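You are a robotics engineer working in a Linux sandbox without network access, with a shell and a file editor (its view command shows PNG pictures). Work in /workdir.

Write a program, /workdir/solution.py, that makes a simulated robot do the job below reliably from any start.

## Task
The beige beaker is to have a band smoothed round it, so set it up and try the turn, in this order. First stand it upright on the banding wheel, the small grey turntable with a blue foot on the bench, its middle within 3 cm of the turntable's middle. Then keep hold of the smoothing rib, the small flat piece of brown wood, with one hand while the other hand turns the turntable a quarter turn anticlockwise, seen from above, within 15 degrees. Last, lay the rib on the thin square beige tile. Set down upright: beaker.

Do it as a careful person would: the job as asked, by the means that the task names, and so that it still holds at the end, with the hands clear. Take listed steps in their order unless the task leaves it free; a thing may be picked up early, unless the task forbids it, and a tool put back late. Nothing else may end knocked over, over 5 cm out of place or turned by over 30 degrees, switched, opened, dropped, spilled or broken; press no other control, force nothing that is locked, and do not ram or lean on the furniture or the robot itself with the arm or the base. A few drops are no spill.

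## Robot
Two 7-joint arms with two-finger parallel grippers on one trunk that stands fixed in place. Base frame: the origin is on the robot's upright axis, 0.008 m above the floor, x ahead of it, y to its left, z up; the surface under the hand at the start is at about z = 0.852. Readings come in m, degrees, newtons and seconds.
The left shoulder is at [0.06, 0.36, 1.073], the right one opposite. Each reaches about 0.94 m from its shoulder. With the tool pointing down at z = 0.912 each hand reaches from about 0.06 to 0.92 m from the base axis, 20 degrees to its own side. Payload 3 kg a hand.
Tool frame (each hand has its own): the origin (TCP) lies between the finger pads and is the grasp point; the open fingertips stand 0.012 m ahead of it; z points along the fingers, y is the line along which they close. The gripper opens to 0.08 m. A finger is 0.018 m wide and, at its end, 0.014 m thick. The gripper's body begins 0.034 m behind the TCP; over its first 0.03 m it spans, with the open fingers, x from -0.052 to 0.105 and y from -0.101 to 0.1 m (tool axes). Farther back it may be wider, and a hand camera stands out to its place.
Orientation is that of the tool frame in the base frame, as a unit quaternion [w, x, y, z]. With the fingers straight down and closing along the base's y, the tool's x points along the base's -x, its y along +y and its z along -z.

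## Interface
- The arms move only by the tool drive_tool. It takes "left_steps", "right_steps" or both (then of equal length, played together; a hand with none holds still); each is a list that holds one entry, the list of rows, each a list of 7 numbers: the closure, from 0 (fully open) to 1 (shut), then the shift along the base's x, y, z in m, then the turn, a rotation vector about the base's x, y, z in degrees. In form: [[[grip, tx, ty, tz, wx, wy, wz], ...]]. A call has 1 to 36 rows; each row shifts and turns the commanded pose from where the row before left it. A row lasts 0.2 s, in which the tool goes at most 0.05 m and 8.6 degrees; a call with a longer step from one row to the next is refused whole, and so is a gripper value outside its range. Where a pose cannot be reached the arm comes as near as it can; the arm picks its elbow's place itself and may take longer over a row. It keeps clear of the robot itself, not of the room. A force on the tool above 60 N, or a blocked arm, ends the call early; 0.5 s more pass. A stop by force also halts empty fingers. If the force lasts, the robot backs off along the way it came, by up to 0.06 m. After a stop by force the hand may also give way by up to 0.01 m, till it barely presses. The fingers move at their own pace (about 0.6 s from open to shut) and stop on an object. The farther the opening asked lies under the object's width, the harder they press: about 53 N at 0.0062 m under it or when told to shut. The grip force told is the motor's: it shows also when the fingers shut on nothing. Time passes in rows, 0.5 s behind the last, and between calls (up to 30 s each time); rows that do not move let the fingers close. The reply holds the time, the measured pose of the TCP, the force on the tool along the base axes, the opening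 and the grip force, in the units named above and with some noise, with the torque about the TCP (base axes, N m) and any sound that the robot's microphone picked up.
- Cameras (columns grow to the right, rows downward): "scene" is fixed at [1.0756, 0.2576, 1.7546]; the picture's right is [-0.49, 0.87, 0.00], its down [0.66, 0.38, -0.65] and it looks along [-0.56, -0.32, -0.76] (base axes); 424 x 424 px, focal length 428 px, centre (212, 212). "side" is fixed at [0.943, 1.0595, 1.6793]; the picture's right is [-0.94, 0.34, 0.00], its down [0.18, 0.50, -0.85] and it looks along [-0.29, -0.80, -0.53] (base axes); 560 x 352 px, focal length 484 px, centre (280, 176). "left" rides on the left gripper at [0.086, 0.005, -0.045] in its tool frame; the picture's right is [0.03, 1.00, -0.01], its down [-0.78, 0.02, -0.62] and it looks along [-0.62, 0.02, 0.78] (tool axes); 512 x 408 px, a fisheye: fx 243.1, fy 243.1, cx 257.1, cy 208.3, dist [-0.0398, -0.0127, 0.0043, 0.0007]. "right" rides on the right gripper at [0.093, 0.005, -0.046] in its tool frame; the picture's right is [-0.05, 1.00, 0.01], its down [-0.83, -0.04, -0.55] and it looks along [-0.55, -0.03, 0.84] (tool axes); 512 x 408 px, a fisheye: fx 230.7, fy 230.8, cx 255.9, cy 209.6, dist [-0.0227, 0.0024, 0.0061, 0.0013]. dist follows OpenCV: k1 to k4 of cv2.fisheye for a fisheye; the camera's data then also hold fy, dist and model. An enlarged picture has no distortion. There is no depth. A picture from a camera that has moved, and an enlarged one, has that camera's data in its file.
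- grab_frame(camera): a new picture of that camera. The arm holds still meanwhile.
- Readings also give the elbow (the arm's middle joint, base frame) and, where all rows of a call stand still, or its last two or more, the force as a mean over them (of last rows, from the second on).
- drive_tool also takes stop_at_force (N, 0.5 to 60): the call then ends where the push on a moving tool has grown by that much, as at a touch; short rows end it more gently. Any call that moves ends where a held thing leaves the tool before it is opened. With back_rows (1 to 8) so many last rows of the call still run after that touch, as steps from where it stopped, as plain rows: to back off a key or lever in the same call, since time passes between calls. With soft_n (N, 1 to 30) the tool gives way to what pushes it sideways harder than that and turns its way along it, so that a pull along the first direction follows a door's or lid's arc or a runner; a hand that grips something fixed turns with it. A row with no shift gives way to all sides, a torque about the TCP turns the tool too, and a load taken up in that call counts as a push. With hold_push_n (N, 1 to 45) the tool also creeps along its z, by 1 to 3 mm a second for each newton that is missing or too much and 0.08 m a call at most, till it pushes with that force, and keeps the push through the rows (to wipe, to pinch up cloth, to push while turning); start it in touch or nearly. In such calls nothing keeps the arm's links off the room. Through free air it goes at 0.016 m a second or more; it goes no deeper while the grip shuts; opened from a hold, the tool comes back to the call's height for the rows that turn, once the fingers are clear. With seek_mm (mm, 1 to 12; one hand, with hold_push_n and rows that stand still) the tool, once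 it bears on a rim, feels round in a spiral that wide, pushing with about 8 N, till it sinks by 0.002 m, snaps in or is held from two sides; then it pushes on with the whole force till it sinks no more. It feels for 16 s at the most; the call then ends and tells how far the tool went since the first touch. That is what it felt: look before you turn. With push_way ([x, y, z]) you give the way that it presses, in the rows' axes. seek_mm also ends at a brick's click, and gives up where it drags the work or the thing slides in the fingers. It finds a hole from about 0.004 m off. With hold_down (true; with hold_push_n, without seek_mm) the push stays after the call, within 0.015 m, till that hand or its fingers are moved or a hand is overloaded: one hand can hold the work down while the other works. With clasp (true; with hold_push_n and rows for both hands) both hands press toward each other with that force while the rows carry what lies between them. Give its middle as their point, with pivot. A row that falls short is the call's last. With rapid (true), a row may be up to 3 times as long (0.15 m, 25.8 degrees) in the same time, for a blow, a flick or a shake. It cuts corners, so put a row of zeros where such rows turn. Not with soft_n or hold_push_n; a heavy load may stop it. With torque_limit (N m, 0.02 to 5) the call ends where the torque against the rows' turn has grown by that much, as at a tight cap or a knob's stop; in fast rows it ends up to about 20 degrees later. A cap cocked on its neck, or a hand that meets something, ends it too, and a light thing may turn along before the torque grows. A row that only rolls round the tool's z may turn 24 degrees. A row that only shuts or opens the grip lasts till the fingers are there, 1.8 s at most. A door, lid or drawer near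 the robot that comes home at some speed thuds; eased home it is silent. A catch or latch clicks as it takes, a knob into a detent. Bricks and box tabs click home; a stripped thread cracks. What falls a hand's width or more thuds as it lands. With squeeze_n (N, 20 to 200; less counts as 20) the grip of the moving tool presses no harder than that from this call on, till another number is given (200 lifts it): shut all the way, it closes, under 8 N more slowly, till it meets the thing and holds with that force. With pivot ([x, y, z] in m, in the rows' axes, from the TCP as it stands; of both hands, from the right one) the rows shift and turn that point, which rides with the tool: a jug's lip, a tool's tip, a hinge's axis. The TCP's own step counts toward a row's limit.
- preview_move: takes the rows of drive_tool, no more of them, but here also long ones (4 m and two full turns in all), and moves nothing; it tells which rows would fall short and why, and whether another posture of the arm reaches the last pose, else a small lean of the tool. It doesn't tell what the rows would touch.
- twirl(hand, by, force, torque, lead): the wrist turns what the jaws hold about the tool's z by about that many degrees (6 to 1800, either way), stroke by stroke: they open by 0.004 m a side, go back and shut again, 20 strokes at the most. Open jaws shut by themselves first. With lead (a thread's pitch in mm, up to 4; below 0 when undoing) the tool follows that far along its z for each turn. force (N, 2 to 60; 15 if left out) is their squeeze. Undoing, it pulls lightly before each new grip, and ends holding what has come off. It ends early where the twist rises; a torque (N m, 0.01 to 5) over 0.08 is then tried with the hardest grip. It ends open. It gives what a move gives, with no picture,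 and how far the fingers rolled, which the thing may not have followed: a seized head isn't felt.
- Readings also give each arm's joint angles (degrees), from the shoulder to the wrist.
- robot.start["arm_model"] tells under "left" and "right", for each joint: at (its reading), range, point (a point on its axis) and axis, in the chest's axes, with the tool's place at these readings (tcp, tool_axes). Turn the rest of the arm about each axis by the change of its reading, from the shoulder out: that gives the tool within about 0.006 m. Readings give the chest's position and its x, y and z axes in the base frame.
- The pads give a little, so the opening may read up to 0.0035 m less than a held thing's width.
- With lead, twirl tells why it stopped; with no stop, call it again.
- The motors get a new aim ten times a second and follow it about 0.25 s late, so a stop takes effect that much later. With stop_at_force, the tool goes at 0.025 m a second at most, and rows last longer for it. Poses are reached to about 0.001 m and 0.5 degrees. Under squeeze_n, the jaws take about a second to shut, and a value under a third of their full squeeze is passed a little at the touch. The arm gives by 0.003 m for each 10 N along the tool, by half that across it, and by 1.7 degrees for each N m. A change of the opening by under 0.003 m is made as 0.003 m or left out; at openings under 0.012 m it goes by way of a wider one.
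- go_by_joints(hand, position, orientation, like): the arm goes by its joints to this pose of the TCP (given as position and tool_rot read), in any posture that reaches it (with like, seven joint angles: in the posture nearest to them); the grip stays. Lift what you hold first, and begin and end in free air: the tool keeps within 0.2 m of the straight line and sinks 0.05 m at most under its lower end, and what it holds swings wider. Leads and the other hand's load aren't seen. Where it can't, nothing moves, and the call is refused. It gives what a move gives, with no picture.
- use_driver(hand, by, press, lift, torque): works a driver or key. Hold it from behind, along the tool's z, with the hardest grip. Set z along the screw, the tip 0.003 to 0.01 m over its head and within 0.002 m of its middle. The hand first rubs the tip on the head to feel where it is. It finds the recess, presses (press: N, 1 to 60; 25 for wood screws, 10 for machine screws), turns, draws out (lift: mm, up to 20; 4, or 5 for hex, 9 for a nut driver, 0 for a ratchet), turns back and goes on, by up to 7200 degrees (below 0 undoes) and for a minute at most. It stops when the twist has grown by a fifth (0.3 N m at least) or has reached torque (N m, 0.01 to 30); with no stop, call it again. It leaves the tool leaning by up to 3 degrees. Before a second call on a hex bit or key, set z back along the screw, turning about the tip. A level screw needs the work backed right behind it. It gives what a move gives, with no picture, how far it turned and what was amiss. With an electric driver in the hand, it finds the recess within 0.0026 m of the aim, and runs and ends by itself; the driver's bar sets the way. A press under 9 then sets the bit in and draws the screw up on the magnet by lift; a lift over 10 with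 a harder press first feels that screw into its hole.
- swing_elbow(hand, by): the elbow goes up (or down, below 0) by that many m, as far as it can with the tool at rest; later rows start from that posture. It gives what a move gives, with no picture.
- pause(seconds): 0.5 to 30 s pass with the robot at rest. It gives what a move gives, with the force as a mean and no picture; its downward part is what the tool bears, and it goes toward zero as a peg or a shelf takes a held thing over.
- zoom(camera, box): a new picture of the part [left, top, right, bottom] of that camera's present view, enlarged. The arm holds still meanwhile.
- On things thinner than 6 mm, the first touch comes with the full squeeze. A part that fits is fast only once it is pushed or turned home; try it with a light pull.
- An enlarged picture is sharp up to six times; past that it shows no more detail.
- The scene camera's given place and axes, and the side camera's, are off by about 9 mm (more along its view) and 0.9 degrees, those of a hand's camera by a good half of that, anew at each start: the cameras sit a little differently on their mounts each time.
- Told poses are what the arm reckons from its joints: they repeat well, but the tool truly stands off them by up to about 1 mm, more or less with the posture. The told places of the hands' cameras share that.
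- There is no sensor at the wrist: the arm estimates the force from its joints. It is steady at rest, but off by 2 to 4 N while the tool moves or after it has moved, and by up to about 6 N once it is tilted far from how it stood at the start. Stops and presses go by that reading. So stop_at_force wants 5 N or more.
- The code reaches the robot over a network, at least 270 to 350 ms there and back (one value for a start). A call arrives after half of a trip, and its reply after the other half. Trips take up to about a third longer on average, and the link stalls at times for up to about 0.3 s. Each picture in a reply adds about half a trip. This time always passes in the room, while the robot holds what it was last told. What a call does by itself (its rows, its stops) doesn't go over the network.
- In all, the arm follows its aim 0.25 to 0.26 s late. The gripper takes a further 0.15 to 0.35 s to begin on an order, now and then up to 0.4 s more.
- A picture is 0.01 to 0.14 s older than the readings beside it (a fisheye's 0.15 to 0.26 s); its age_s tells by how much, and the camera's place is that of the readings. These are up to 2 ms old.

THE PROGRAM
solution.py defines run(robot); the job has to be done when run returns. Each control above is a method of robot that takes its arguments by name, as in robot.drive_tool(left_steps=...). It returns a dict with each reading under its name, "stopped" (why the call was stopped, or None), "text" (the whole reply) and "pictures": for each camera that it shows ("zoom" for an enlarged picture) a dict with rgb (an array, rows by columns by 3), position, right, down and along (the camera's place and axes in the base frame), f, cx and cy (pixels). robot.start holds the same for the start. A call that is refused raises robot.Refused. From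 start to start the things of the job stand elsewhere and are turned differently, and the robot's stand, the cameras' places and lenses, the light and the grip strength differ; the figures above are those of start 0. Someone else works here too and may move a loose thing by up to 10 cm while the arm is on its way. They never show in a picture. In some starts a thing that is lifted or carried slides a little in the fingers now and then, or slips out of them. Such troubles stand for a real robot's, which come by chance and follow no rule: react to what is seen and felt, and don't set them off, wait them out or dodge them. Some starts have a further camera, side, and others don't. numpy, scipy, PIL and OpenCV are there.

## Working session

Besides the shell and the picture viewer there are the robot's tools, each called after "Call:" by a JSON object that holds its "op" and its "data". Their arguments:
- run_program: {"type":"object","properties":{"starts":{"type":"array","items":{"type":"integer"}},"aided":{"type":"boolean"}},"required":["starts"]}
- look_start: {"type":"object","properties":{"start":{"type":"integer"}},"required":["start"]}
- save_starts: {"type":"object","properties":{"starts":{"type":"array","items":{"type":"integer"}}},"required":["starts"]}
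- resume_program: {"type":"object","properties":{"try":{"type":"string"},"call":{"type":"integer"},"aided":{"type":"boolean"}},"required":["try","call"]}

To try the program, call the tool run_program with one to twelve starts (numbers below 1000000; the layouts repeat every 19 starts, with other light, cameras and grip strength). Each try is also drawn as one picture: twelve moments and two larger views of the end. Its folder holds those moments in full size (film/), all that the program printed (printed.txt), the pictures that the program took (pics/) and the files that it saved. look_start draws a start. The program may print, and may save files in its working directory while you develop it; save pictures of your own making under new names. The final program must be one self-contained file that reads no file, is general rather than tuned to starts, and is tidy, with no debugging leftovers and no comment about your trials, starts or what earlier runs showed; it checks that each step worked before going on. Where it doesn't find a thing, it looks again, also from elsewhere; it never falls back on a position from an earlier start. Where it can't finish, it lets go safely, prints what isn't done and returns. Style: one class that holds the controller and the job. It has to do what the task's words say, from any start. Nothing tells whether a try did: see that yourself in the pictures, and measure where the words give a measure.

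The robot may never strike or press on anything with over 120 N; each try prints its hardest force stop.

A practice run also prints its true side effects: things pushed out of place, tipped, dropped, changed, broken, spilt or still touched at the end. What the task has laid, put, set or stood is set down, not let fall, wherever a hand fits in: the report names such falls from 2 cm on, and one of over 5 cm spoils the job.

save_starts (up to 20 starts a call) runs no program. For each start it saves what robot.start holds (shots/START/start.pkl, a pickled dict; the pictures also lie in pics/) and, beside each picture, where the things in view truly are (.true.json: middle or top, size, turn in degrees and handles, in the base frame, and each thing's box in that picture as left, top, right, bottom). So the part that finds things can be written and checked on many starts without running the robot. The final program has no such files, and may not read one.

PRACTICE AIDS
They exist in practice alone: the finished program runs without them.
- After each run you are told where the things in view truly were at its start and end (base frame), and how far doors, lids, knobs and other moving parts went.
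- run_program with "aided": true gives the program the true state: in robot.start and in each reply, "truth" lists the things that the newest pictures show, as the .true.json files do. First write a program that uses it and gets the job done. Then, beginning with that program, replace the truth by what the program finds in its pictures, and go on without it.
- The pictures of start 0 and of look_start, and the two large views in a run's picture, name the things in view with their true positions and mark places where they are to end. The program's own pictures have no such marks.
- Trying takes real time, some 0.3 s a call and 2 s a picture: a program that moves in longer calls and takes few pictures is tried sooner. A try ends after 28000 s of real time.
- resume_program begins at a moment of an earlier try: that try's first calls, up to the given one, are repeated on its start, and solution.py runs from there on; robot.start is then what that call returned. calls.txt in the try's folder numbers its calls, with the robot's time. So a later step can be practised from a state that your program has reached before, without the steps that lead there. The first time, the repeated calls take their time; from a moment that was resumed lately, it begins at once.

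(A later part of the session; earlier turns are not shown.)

View /tmp/m1912.png

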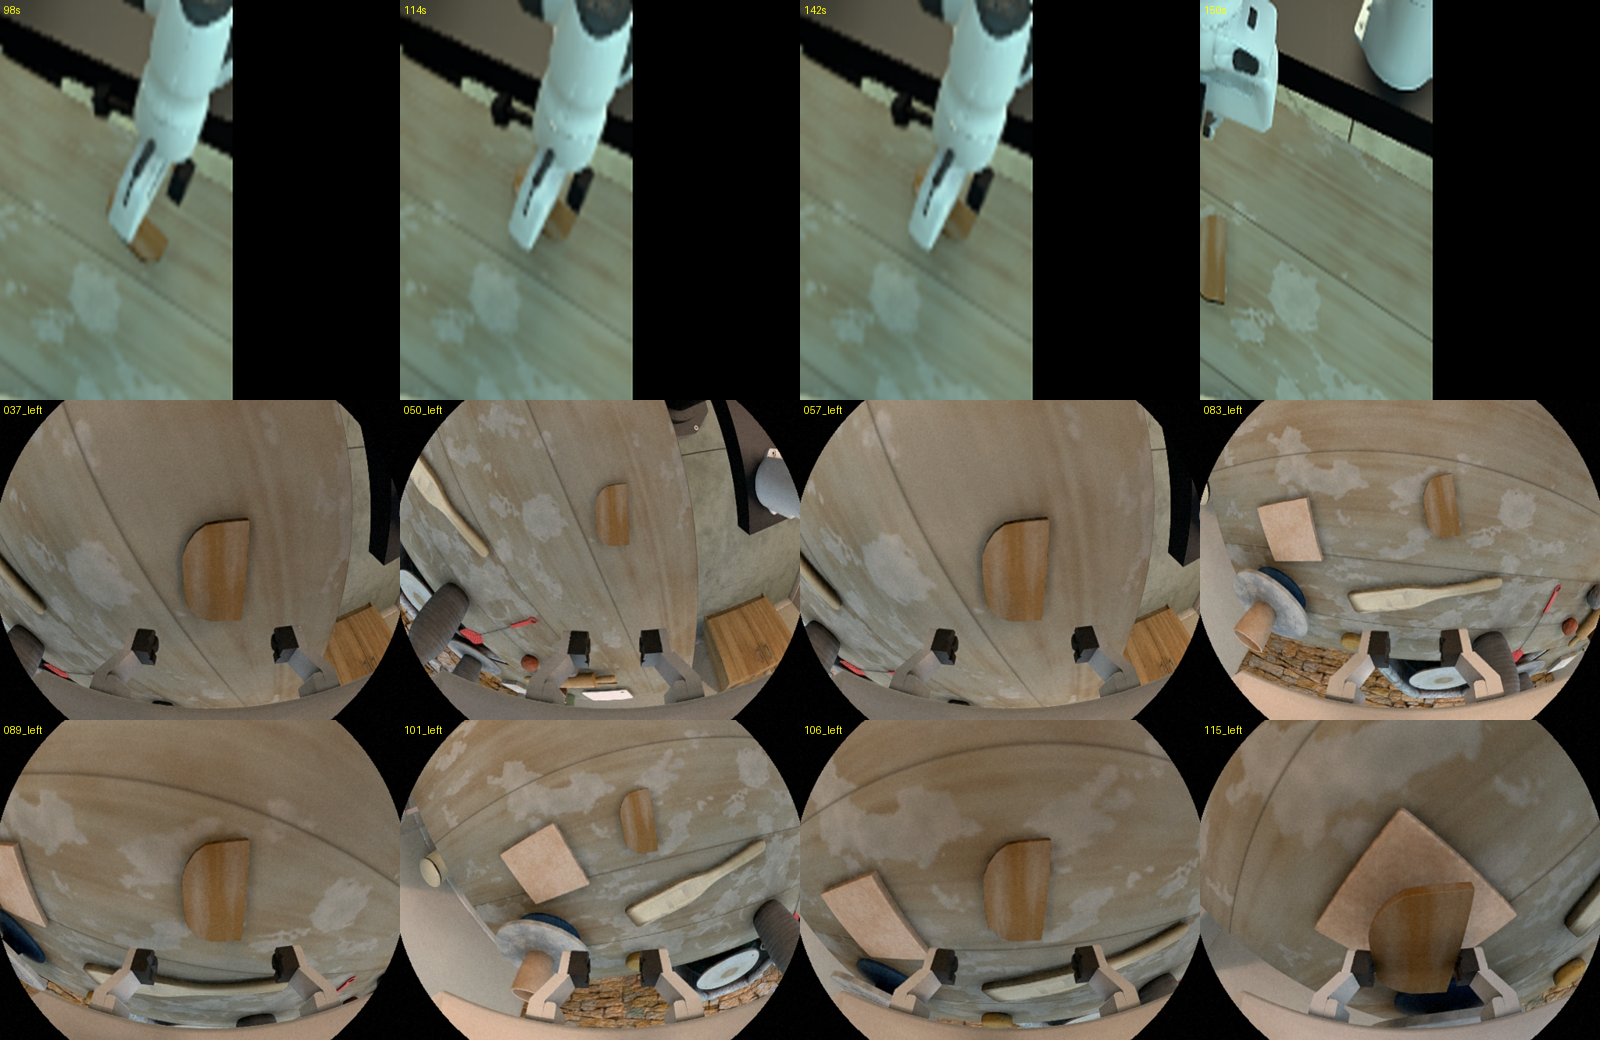

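```bash
cd /workdir && sed -n 420,900p src/b_job.py
```

```text
        thing, under = self.things[kind], self.things[support]
        return (abs(foot_of(thing) - top_of(under)) < 0.007
                and apart(thing["at"], under["at"]) < apart(corners(under), under["at"]).max())

    def floors(self, kind):
        """The levels a thing may rest on: height, region of the AREA grid and tints there."""
        plane = grid(*AREA, CELL, self.bench)
        floors = [(self.bench + WHEEL_HEIGHT * (kind == "wheel"), self.bench_top, TINTS[kind])]
        if kind in CARRIED and "tile" in self.things:
            tile = self.things["tile"]
            off, tints = beyond_edge(tile, plane), TINTS.get(kind + " by tile", TINTS[kind])
            floors += [(top_of(tile), off < 0.005, tints),
                       (self.bench, np.abs(off - 0.03) < 0.04, tints)]
        if kind in CARRIED and "wheel" in self.things:
            wheel = self.things["wheel"]
            floors.append((top_of(wheel), apart(plane, wheel["at"]) < half_size(wheel)[0],
                           TINTS[kind]))
        return floors

    def search(self, kind, views, within=np.inf):
        """The best match for a kind of thing on the bench, so near to where it last was."""
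        best = dict(self.things.get(kind, make_thing(kind, np.zeros(3))), score=0.0)
        plane = grid(*AREA, CELL, self.bench)
        near = apart(plane, best["at"]) < within
        shift = (0.05, 0.05, 0.004 * (kind == "wheel"))
        matches = [best]
        for floor, region, tints in self.floors(kind):
            rough = [fit(views, guess, tints, shift)
                     for guess in guesses(views, best, tints[0], floor, region & near)]
            for found in sorted(rough, key=score_of)[-3:]:
                found = refit(views, found, tints, shift=shift)
                if apart(plane[region], found["at"]).min() < CELL:
                    matches.append(fit_askew(views, found, tints) if kind in CARRIED else found)
        return max(matches, key=score_of)

    def confirm(self, kind, views):
        """Tells whether a thing is still about where it was, and notes its exact place."""
        views, thing = self.unhidden(kind, views), self.things[kind]
        found = max((refit(views, thing, tints) for name, tints in TINTS.items()
                     if name.startswith(kind)), key=score_of)
        moved = apart(found["at"], thing["at"])
        if moved > 0.03 or found["score"] < np.interp(moved, (0.004, 0.01), (0.52, 0.7)):
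            return False
        self.things[kind] = found
        return True

    def find(self, kind, hand, views=()):
        """Search for a thing with all cameras, and then from other places.

        A match that is faint for the distant cameras counts if the hand's camera bears it out.
        """
        views = [*(views or self.look(hand)), *self.look(*self.fixed_cameras)]
        scouts = [scout for scout in (hand, OTHER[hand]) if scout not in self.load]
        posts = [(scout, pose) for scout in scouts for pose in self.lookouts(scout)]
        needed = 0.7
        while True:
            for some, within in ((self.unhidden(kind, views), 0.18), (views, np.inf)):
                found = self.search(kind, some, within)
                from_hand = refit(some[:1], found, TINTS[kind])["score"]
                if max(found["score"], (found["score"] + from_hand) / 2) > needed:
                    self.things[kind] = found
                    return
            if not posts:
                raise RuntimeError(f"the {kind} cannot be found")
            scout, pose = posts.pop(0)
            self.make_way(OTHER[scout])
            self.travel(scout, pose)
            views = self.look(scout, *self.fixed_cameras)
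            needed = max(needed - 0.07, 0.56)

    def stays(self, kind, hand, views=None):
        """Look at a thing again, finding it if need be. Tells whether all is as it was."""
        before, aim = self.things[kind], self.aim[hand]
        views = views or self.look(hand)
        if not self.confirm(kind, views):
            self.find(kind, hand, views)
        after = self.things[kind]
        return (np.linalg.norm(after["at"] - before["at"]) < 0.012
                and after["axes"][:, 2] @ before["axes"][:, 2] > 0.95
                and np.allclose(self.aim[hand], aim))

    def survey(self):
        """Look over the bench, true up the cameras on it and find the things."""
        views = [self.make_view(*item) for item in self.robot.start["pictures"].items()]
        result = None
        for offset in (np.zeros(3), np.array([-0.04, 0.03, 0.0])):
            for poses in zip(*map(self.lookouts, SIDE)):
                self.follow({hand: self.eased(hand, self.route(hand, shifted(pose, offset)), 0.045)
                             for hand, pose in zip(SIDE, poses)})
                views += self.look(*SIDE)
            result = calibrate(views)
            if result:
                self.bench, self.mounting = result
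                self.fixed_cameras = [name for name in self.mounting if name not in SIDE]
                views = [view for view in views if view["camera"] in self.mounting]
                self.bench_top, self.clutter = map_bench(views, self.bench)
                for kind in ("wheel", "tile", "beaker", "rib", "bottle"):
                    found = self.search(kind, self.unhidden(kind, views))
                    if found["score"] > (0.35 if kind == "bottle" else 0.55):
                        self.things[kind] = found
            missing = {"wheel", "tile", "beaker", "rib"} - set(self.things)
            if not missing:
                break
        if not self.mounting:
            raise RuntimeError("the bench cannot be made out")
        for kind in sorted(missing, reverse=True):
            self.find(kind, "right")
        plane = grid(*AREA, CELL, self.bench)
        for thing in self.things.values():
            radius = apart(corners(thing), thing["at"]).max()
            self.clutter &= apart(plane, thing["at"]) > max(radius + 0.005, 0.06)
        self.first_pattern = wheel_pattern(self.unhidden("wheel", views), self.things["wheel"])

    # -- taking and putting

    def approach(self, hand, option, kind):
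        """Bring an empty hand to a plan's waiting place. Tells whether the thing is still there."""
        self.opening[hand] = option["opening"]
        return self.travel(hand, shifted(option["pose"], option["back"])) and self.stays(kind, hand)

    def grasp(self, hand, kind, grasps_of):
        """One try at lifting a thing. None if this hand has no way to, else whether it holds."""
        grasp = self.choose(hand, grasps_of(self.things[kind]), ignore=kind)
        if not grasp:
            return None
        if not self.approach(hand, grasp, kind):
            return False
        grasp = self.nearest(grasps_of(self.things[kind]), grasp)
        waiting = shifted(grasp["pose"], grasp["back"])
        self.move(hand, waiting)
        if grasp.get("on_floor"):
            arrived = (self.feel(hand, shifted(grasp["pose"], -0.014 * UP), 0.0185)
                       and self.rise(hand, 0.001))
        else:
            arrived = self.feel(hand, grasp["pose"], 0.006)
        if arrived:
            least, most = grasp["width"]
            if least < self.set_fingers(hand, 0) < most:
                self.note_load(hand, self.things[kind], 0.7 * least)
                self.misses.clear()
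                return self.rise(hand, 0.042)
            self.set_fingers(hand, grasp["opening"])
        self.misses.append(grasp["pose"])
        self.move(hand, waiting)
        self.stays(kind, hand)
        return False

    def try_hands(self, kind, hands, grasps_of):
        """Let the first free hand that has a way to the thing try. Gives that hand, or None."""
        return next((hand for hand in hands if hand not in self.load
                     and self.grasp(hand, kind, grasps_of) is not None), None)

    def take(self, kind, hands):
        """Get a thing into one of these hands, the first for choice. Gives that hand."""
        for _ in range(10):
            for hand, load in self.load.items():
                if load["kind"] == kind:
                    return hand
            if kind in self.dropped_by:
                hand = self.dropped_by.pop(kind)
                self.set_fingers(hand, 0.03)
                self.rise(hand, max(0.02, self.bench + 0.22 - self.aim[hand][2]))
                self.find(kind, hand)
            if kind == "beaker" and not lies(self.things[kind]):
                hand = self.try_hands(kind, hands, rim_grasps)
            elif len(self.misses) > 1:
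                hand = self.drag(kind, hands)
            elif kind == "rib":
                hand = self.try_hands(kind, hands, edge_grasps) or self.drag(kind, hands)
            else:
                hand = (self.try_hands(kind, hands, mouth_grasps) or self.swing_round(hands)
                        or self.drag(kind, hands))
            if not hand:
                raise RuntimeError(f"no hand can get at the {kind}")
        raise RuntimeError(f"the {kind} could not be picked up")

    def drag(self, kind, hands):
        """Draw a thing that is hard to grip to where there is more room. Gives the hand used."""
        thing, plane = self.things[kind], grid(*AREA, CELL, self.bench)
        appeal = self.room_for(kind) / (apart(plane, thing["at"]) + 0.05)
        way = bearing(plane[np.unravel_index(appeal.argmax(), appeal.shape)] - thing["at"])
        self.misses.clear()
        for hand in hands:
            touch = hand not in self.load and self.choose(hand, top_touches(thing, way), kind)
            if touch:
                if self.approach(hand, touch, kind):
                    if self.feel(hand, shifted(touch["pose"], -0.012 * UP), 0.024):
                        goal = shifted(self.aim[hand], 0.06 * heading(way))
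                        self.follow({hand: self.eased(hand, [goal], 0.004)}, hold_push_n=8)
                    self.rise(hand, 0.07)
                    self.find(kind, hand)
                return hand
        return None

    def swing_round(self, hands):
        """Lay the fallen beaker where, and so that, the right hand can reach into its mouth."""
        hand = self.try_hands("beaker", hands, belly_grasps)
        if hand in self.load:
            options = self.placings(hand, self.free_spots("beaker"), upright=False)
            for option in options:
                option["cost"] += min(self.price("right", grasp) for grasp in
                                      mouth_grasps(self.load_at(hand, option["pose"])))
            placing = self.choose(hand, options)
            if not placing:
                raise RuntimeError("there is no room to stand the beaker up")
            if self.travel(hand, shifted(placing["pose"], placing["back"])):
                self.set_down(hand, placing)
            if hand in self.load:
                raise RuntimeError("the fallen beaker could not be laid down again")
        return hand

    def placings(self, hand, spots, upright=True):
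        """Plans that rest the held thing on one of these spots, turned any way."""
        load = self.load[hand]
        x, y, z = FINGERS_DOWN @ load["axes"][:, 2] if upright else UP
        level = np.r_[0, 0, 0, 0, np.degrees([-np.arcsin(x), np.arctan2(y, z)])]
        thing = self.load_at(hand, level)
        foot = np.r_[thing["at"][:2], foot_of(thing)]
        opening = min(self.readings[hand + "_opening"] + 0.022, FULL_OPENING)
        return [plan([*(spot - turned(yaw) @ foot), yaw, *level[4:]], 0.03 * UP, cost,
                     opening=opening)
                for spot, cost in spots for yaw in YAWS]

    def set_down(self, hand, placing):
        """Lower the load till it rests, let go and look at it. Tells whether it was set down."""
        if not (self.move(hand, shifted(placing["pose"], placing["back"]))
                and self.feel(hand, shifted(placing["pose"], -0.014 * UP), 0.036)):
            return False
        kind = self.load[hand]["kind"]
        self.things[kind] = self.load_at(hand, placing["pose"])
        del self.load[hand]
        self.set_fingers(hand, placing["opening"])
        self.rise(hand, 0.075)
        self.stays(kind, hand)
        return True

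    def put(self, hand, spots_of, support=None):
        """One try at setting the load down. None if no spot is in reach, else whether it worked."""
        placing = self.choose(hand, self.placings(hand, spots_of()))
        if not placing:
            return None
        return (self.travel(hand, shifted(placing["pose"], placing["back"]))
                and (not support or self.stays(support, hand)) and hand in self.load
                and self.set_down(hand, self.nearest(self.placings(hand, spots_of()), placing)))

    def deliver(self, kind, hands, support, spots_of, is_there):
        """Bring a thing onto its support, by way of the bench if the hands have to change."""
        for _ in range(10):
            hand = self.take(kind, hands)
            is_down = self.put(hand, spots_of, support)
            if is_down is None:
                self.hand_over(hand)
                hands = (OTHER[hand], hand)
            elif is_down and is_there():
                return
        raise RuntimeError(f"the {kind} could not be set on the {support}")

    def hand_over(self, hand):
        spots = self.free_spots(self.load[hand]["kind"])
        if self.put(hand, lambda: spots) is None:
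            raise RuntimeError("there is no free place on the bench to change hands")

    def make_way(self, hand):
        """Take a hand, with whatever it holds, out of the other one's way."""
        if hand not in self.load:
            self.park(hand)
            return
        pose = self.aim[hand]
        edge = max(self.things["wheel"]["at"][1] + 0.42, 0.25) if hand == "left" else 0.25
        if SIDE[hand] * pose[1] < edge - 0.02:
            spot = np.r_[0.46, SIDE[hand] * edge, pose[2]]
            swing = bearing(spot - self.shoulder[hand]) - bearing(pose[:3] - self.shoulder[hand])
            self.travel(hand, np.r_[spot, pose[3] + swing, pose[4:]])

    # -- the wheel

    def wheel_angle(self):
        """Look at the wheel and the beaker. Gives how far the wheel is turned from the start."""
        for aside in (0, 25, -25, 0):
            views = self.look_down_on("wheel", aside)
            if all([self.stays(kind, "right", views) for kind in ("beaker", "wheel")]):
                pattern = wheel_pattern(self.unhidden("wheel", views), self.things["wheel"])
                angle = turn_between(self.first_pattern, pattern)
                if angle is not None:
                    return angle
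        raise RuntimeError("the wheel's turn cannot be read")

    def stroke(self, angle):
        """Press the right fingertips on the wheel's top and lead it round by this angle."""
        wheel = self.things["wheel"]
        facing = bearing(wheel["at"] - self.shoulder["right"])
        options = [plan(on_wheel(wheel, yaw), 0.03 * UP, opening=0,
                        cost=self.strain("right", on_wheel(wheel, yaw + angle)))
                   for yaw in facing - angle / 2 + np.arange(-30, 31, 10)]
        start = self.choose("right", options, ignore="wheel")
        if not start:
            raise RuntimeError("the right hand cannot get at the wheel")
        if not self.approach("right", start, "wheel"):
            return
        yaw = start["pose"][3]
        if self.feel("right", on_wheel(wheel, yaw, 0.012), 0.02) and "left" in self.load:
            depth = start["pose"][2] - self.aim["right"][2] + 0.0035
            shares = (1 - np.cos(np.linspace(0, np.pi, int(abs(angle) / 4) + 6))) / 2
            arc = [on_wheel(wheel, yaw + share * angle, depth) for share in (0, *shares, 1)]
            self.follow({"right": arc, "left": [self.aim["left"]]})
        self.follow({"right": self.eased("right", [shifted(self.aim["right"], 0.03 * UP)], 0.008)})

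    # -- the job

    def beaker_stands(self, within):
        beaker = self.things["beaker"]
        return (self.rests_on("beaker", "wheel") and not lies(beaker)
                and apart(beaker["at"], self.things["wheel"]["at"]) < within)

    def rib_lies(self):
        return (self.rests_on("rib", "tile")
                and beyond_edge(self.things["tile"], self.things["rib"]["at"]) < -0.03)

    def stand_beaker(self):
        def middle():
            wheel = self.things["wheel"]
            return [(np.r_[wheel["at"][:2], top_of(wheel)], 0)]

        self.deliver("beaker", ("right", "left"), "wheel", middle,
                     lambda: self.beaker_stands(0.014))

    def turn_wheel(self):
        """Make the quarter turn in one unbroken hold of the rib, starting over if need be."""
        unbroken = False
        for _ in range(14):
            if "left" not in self.load:
                unbroken = False
                if self.take("rib", ("left", "right")) == "right":
                    self.hand_over("right")
                    continue
            angle = self.wheel_angle()
            if not self.beaker_stands(0.024):
                unbroken = False
                self.stand_beaker()
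            elif unbroken and abs(angle - 90) < 7:
                return
            elif "left" in self.load:
                unbroken = unbroken or abs(angle) < 7
                self.stroke(np.clip(wrap(90 * unbroken - angle), -100, 100))
        raise RuntimeError("the wheel could not be turned")

    def lay_rib(self):
        def near_middle():
            tile = self.things["tile"]
            middle = np.r_[tile["at"][:2], top_of(tile)]
            return [(middle, 0)] + [(middle + off * heading(way), (off / 0.011) ** 2)
                                    for off in (0.009, 0.018) for way in range(0, 360, 45)]

        self.park("right")
        self.deliver("rib", ("left", "right"), "tile", near_middle, self.rib_lies)

    def check_result(self):
        """See that all is still right, and redo what is not."""
        for _ in range(4):
            angle = self.wheel_angle()
            views = self.look_down_on("tile")
            for kind in ("tile", "rib"):
                self.stays(kind, "right", views)
            if abs(angle - 90) > 12 or not self.beaker_stands(0.026):
                self.turn_wheel()
            elif self.rib_lies():
                return
            self.lay_rib()
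        raise RuntimeError("the things do not stay as they were left")

    def let_go(self):
        """Set down whatever is still held, and take both hands clear."""
        for hand in list(self.load):
            pose = self.aim[hand]
            drop = foot_of(self.load_at(hand, pose)) - self.bench
            self.feel(hand, shifted(pose, -(drop + 0.01) * UP), 0.02)
            self.load.pop(hand, None)
            self.set_fingers(hand, min(self.readings[hand + "_opening"] + 0.025, FULL_OPENING))
            self.rise(hand, 0.08)
        for hand in SIDE:
            self.park(hand)

    def work(self):
        steps = [("find the things", self.survey),
                 ("stand the beaker on the wheel", self.stand_beaker),
                 ("turn the wheel while holding the rib", self.turn_wheel),
                 ("lay the rib on the tile", self.lay_rib),
                 ("check that it all holds", self.check_result)]
        try:
            while steps:
                steps[0][1]()
                print(f"Done: {steps.pop(0)[0]}.")
        except Exception as trouble:
            print(f"Stopped, because {trouble}. Not done: {'; '.join(name for name, _ in steps)}.")
        finally:
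            self.let_go()


def run(robot):
    Potter(robot).work()
```

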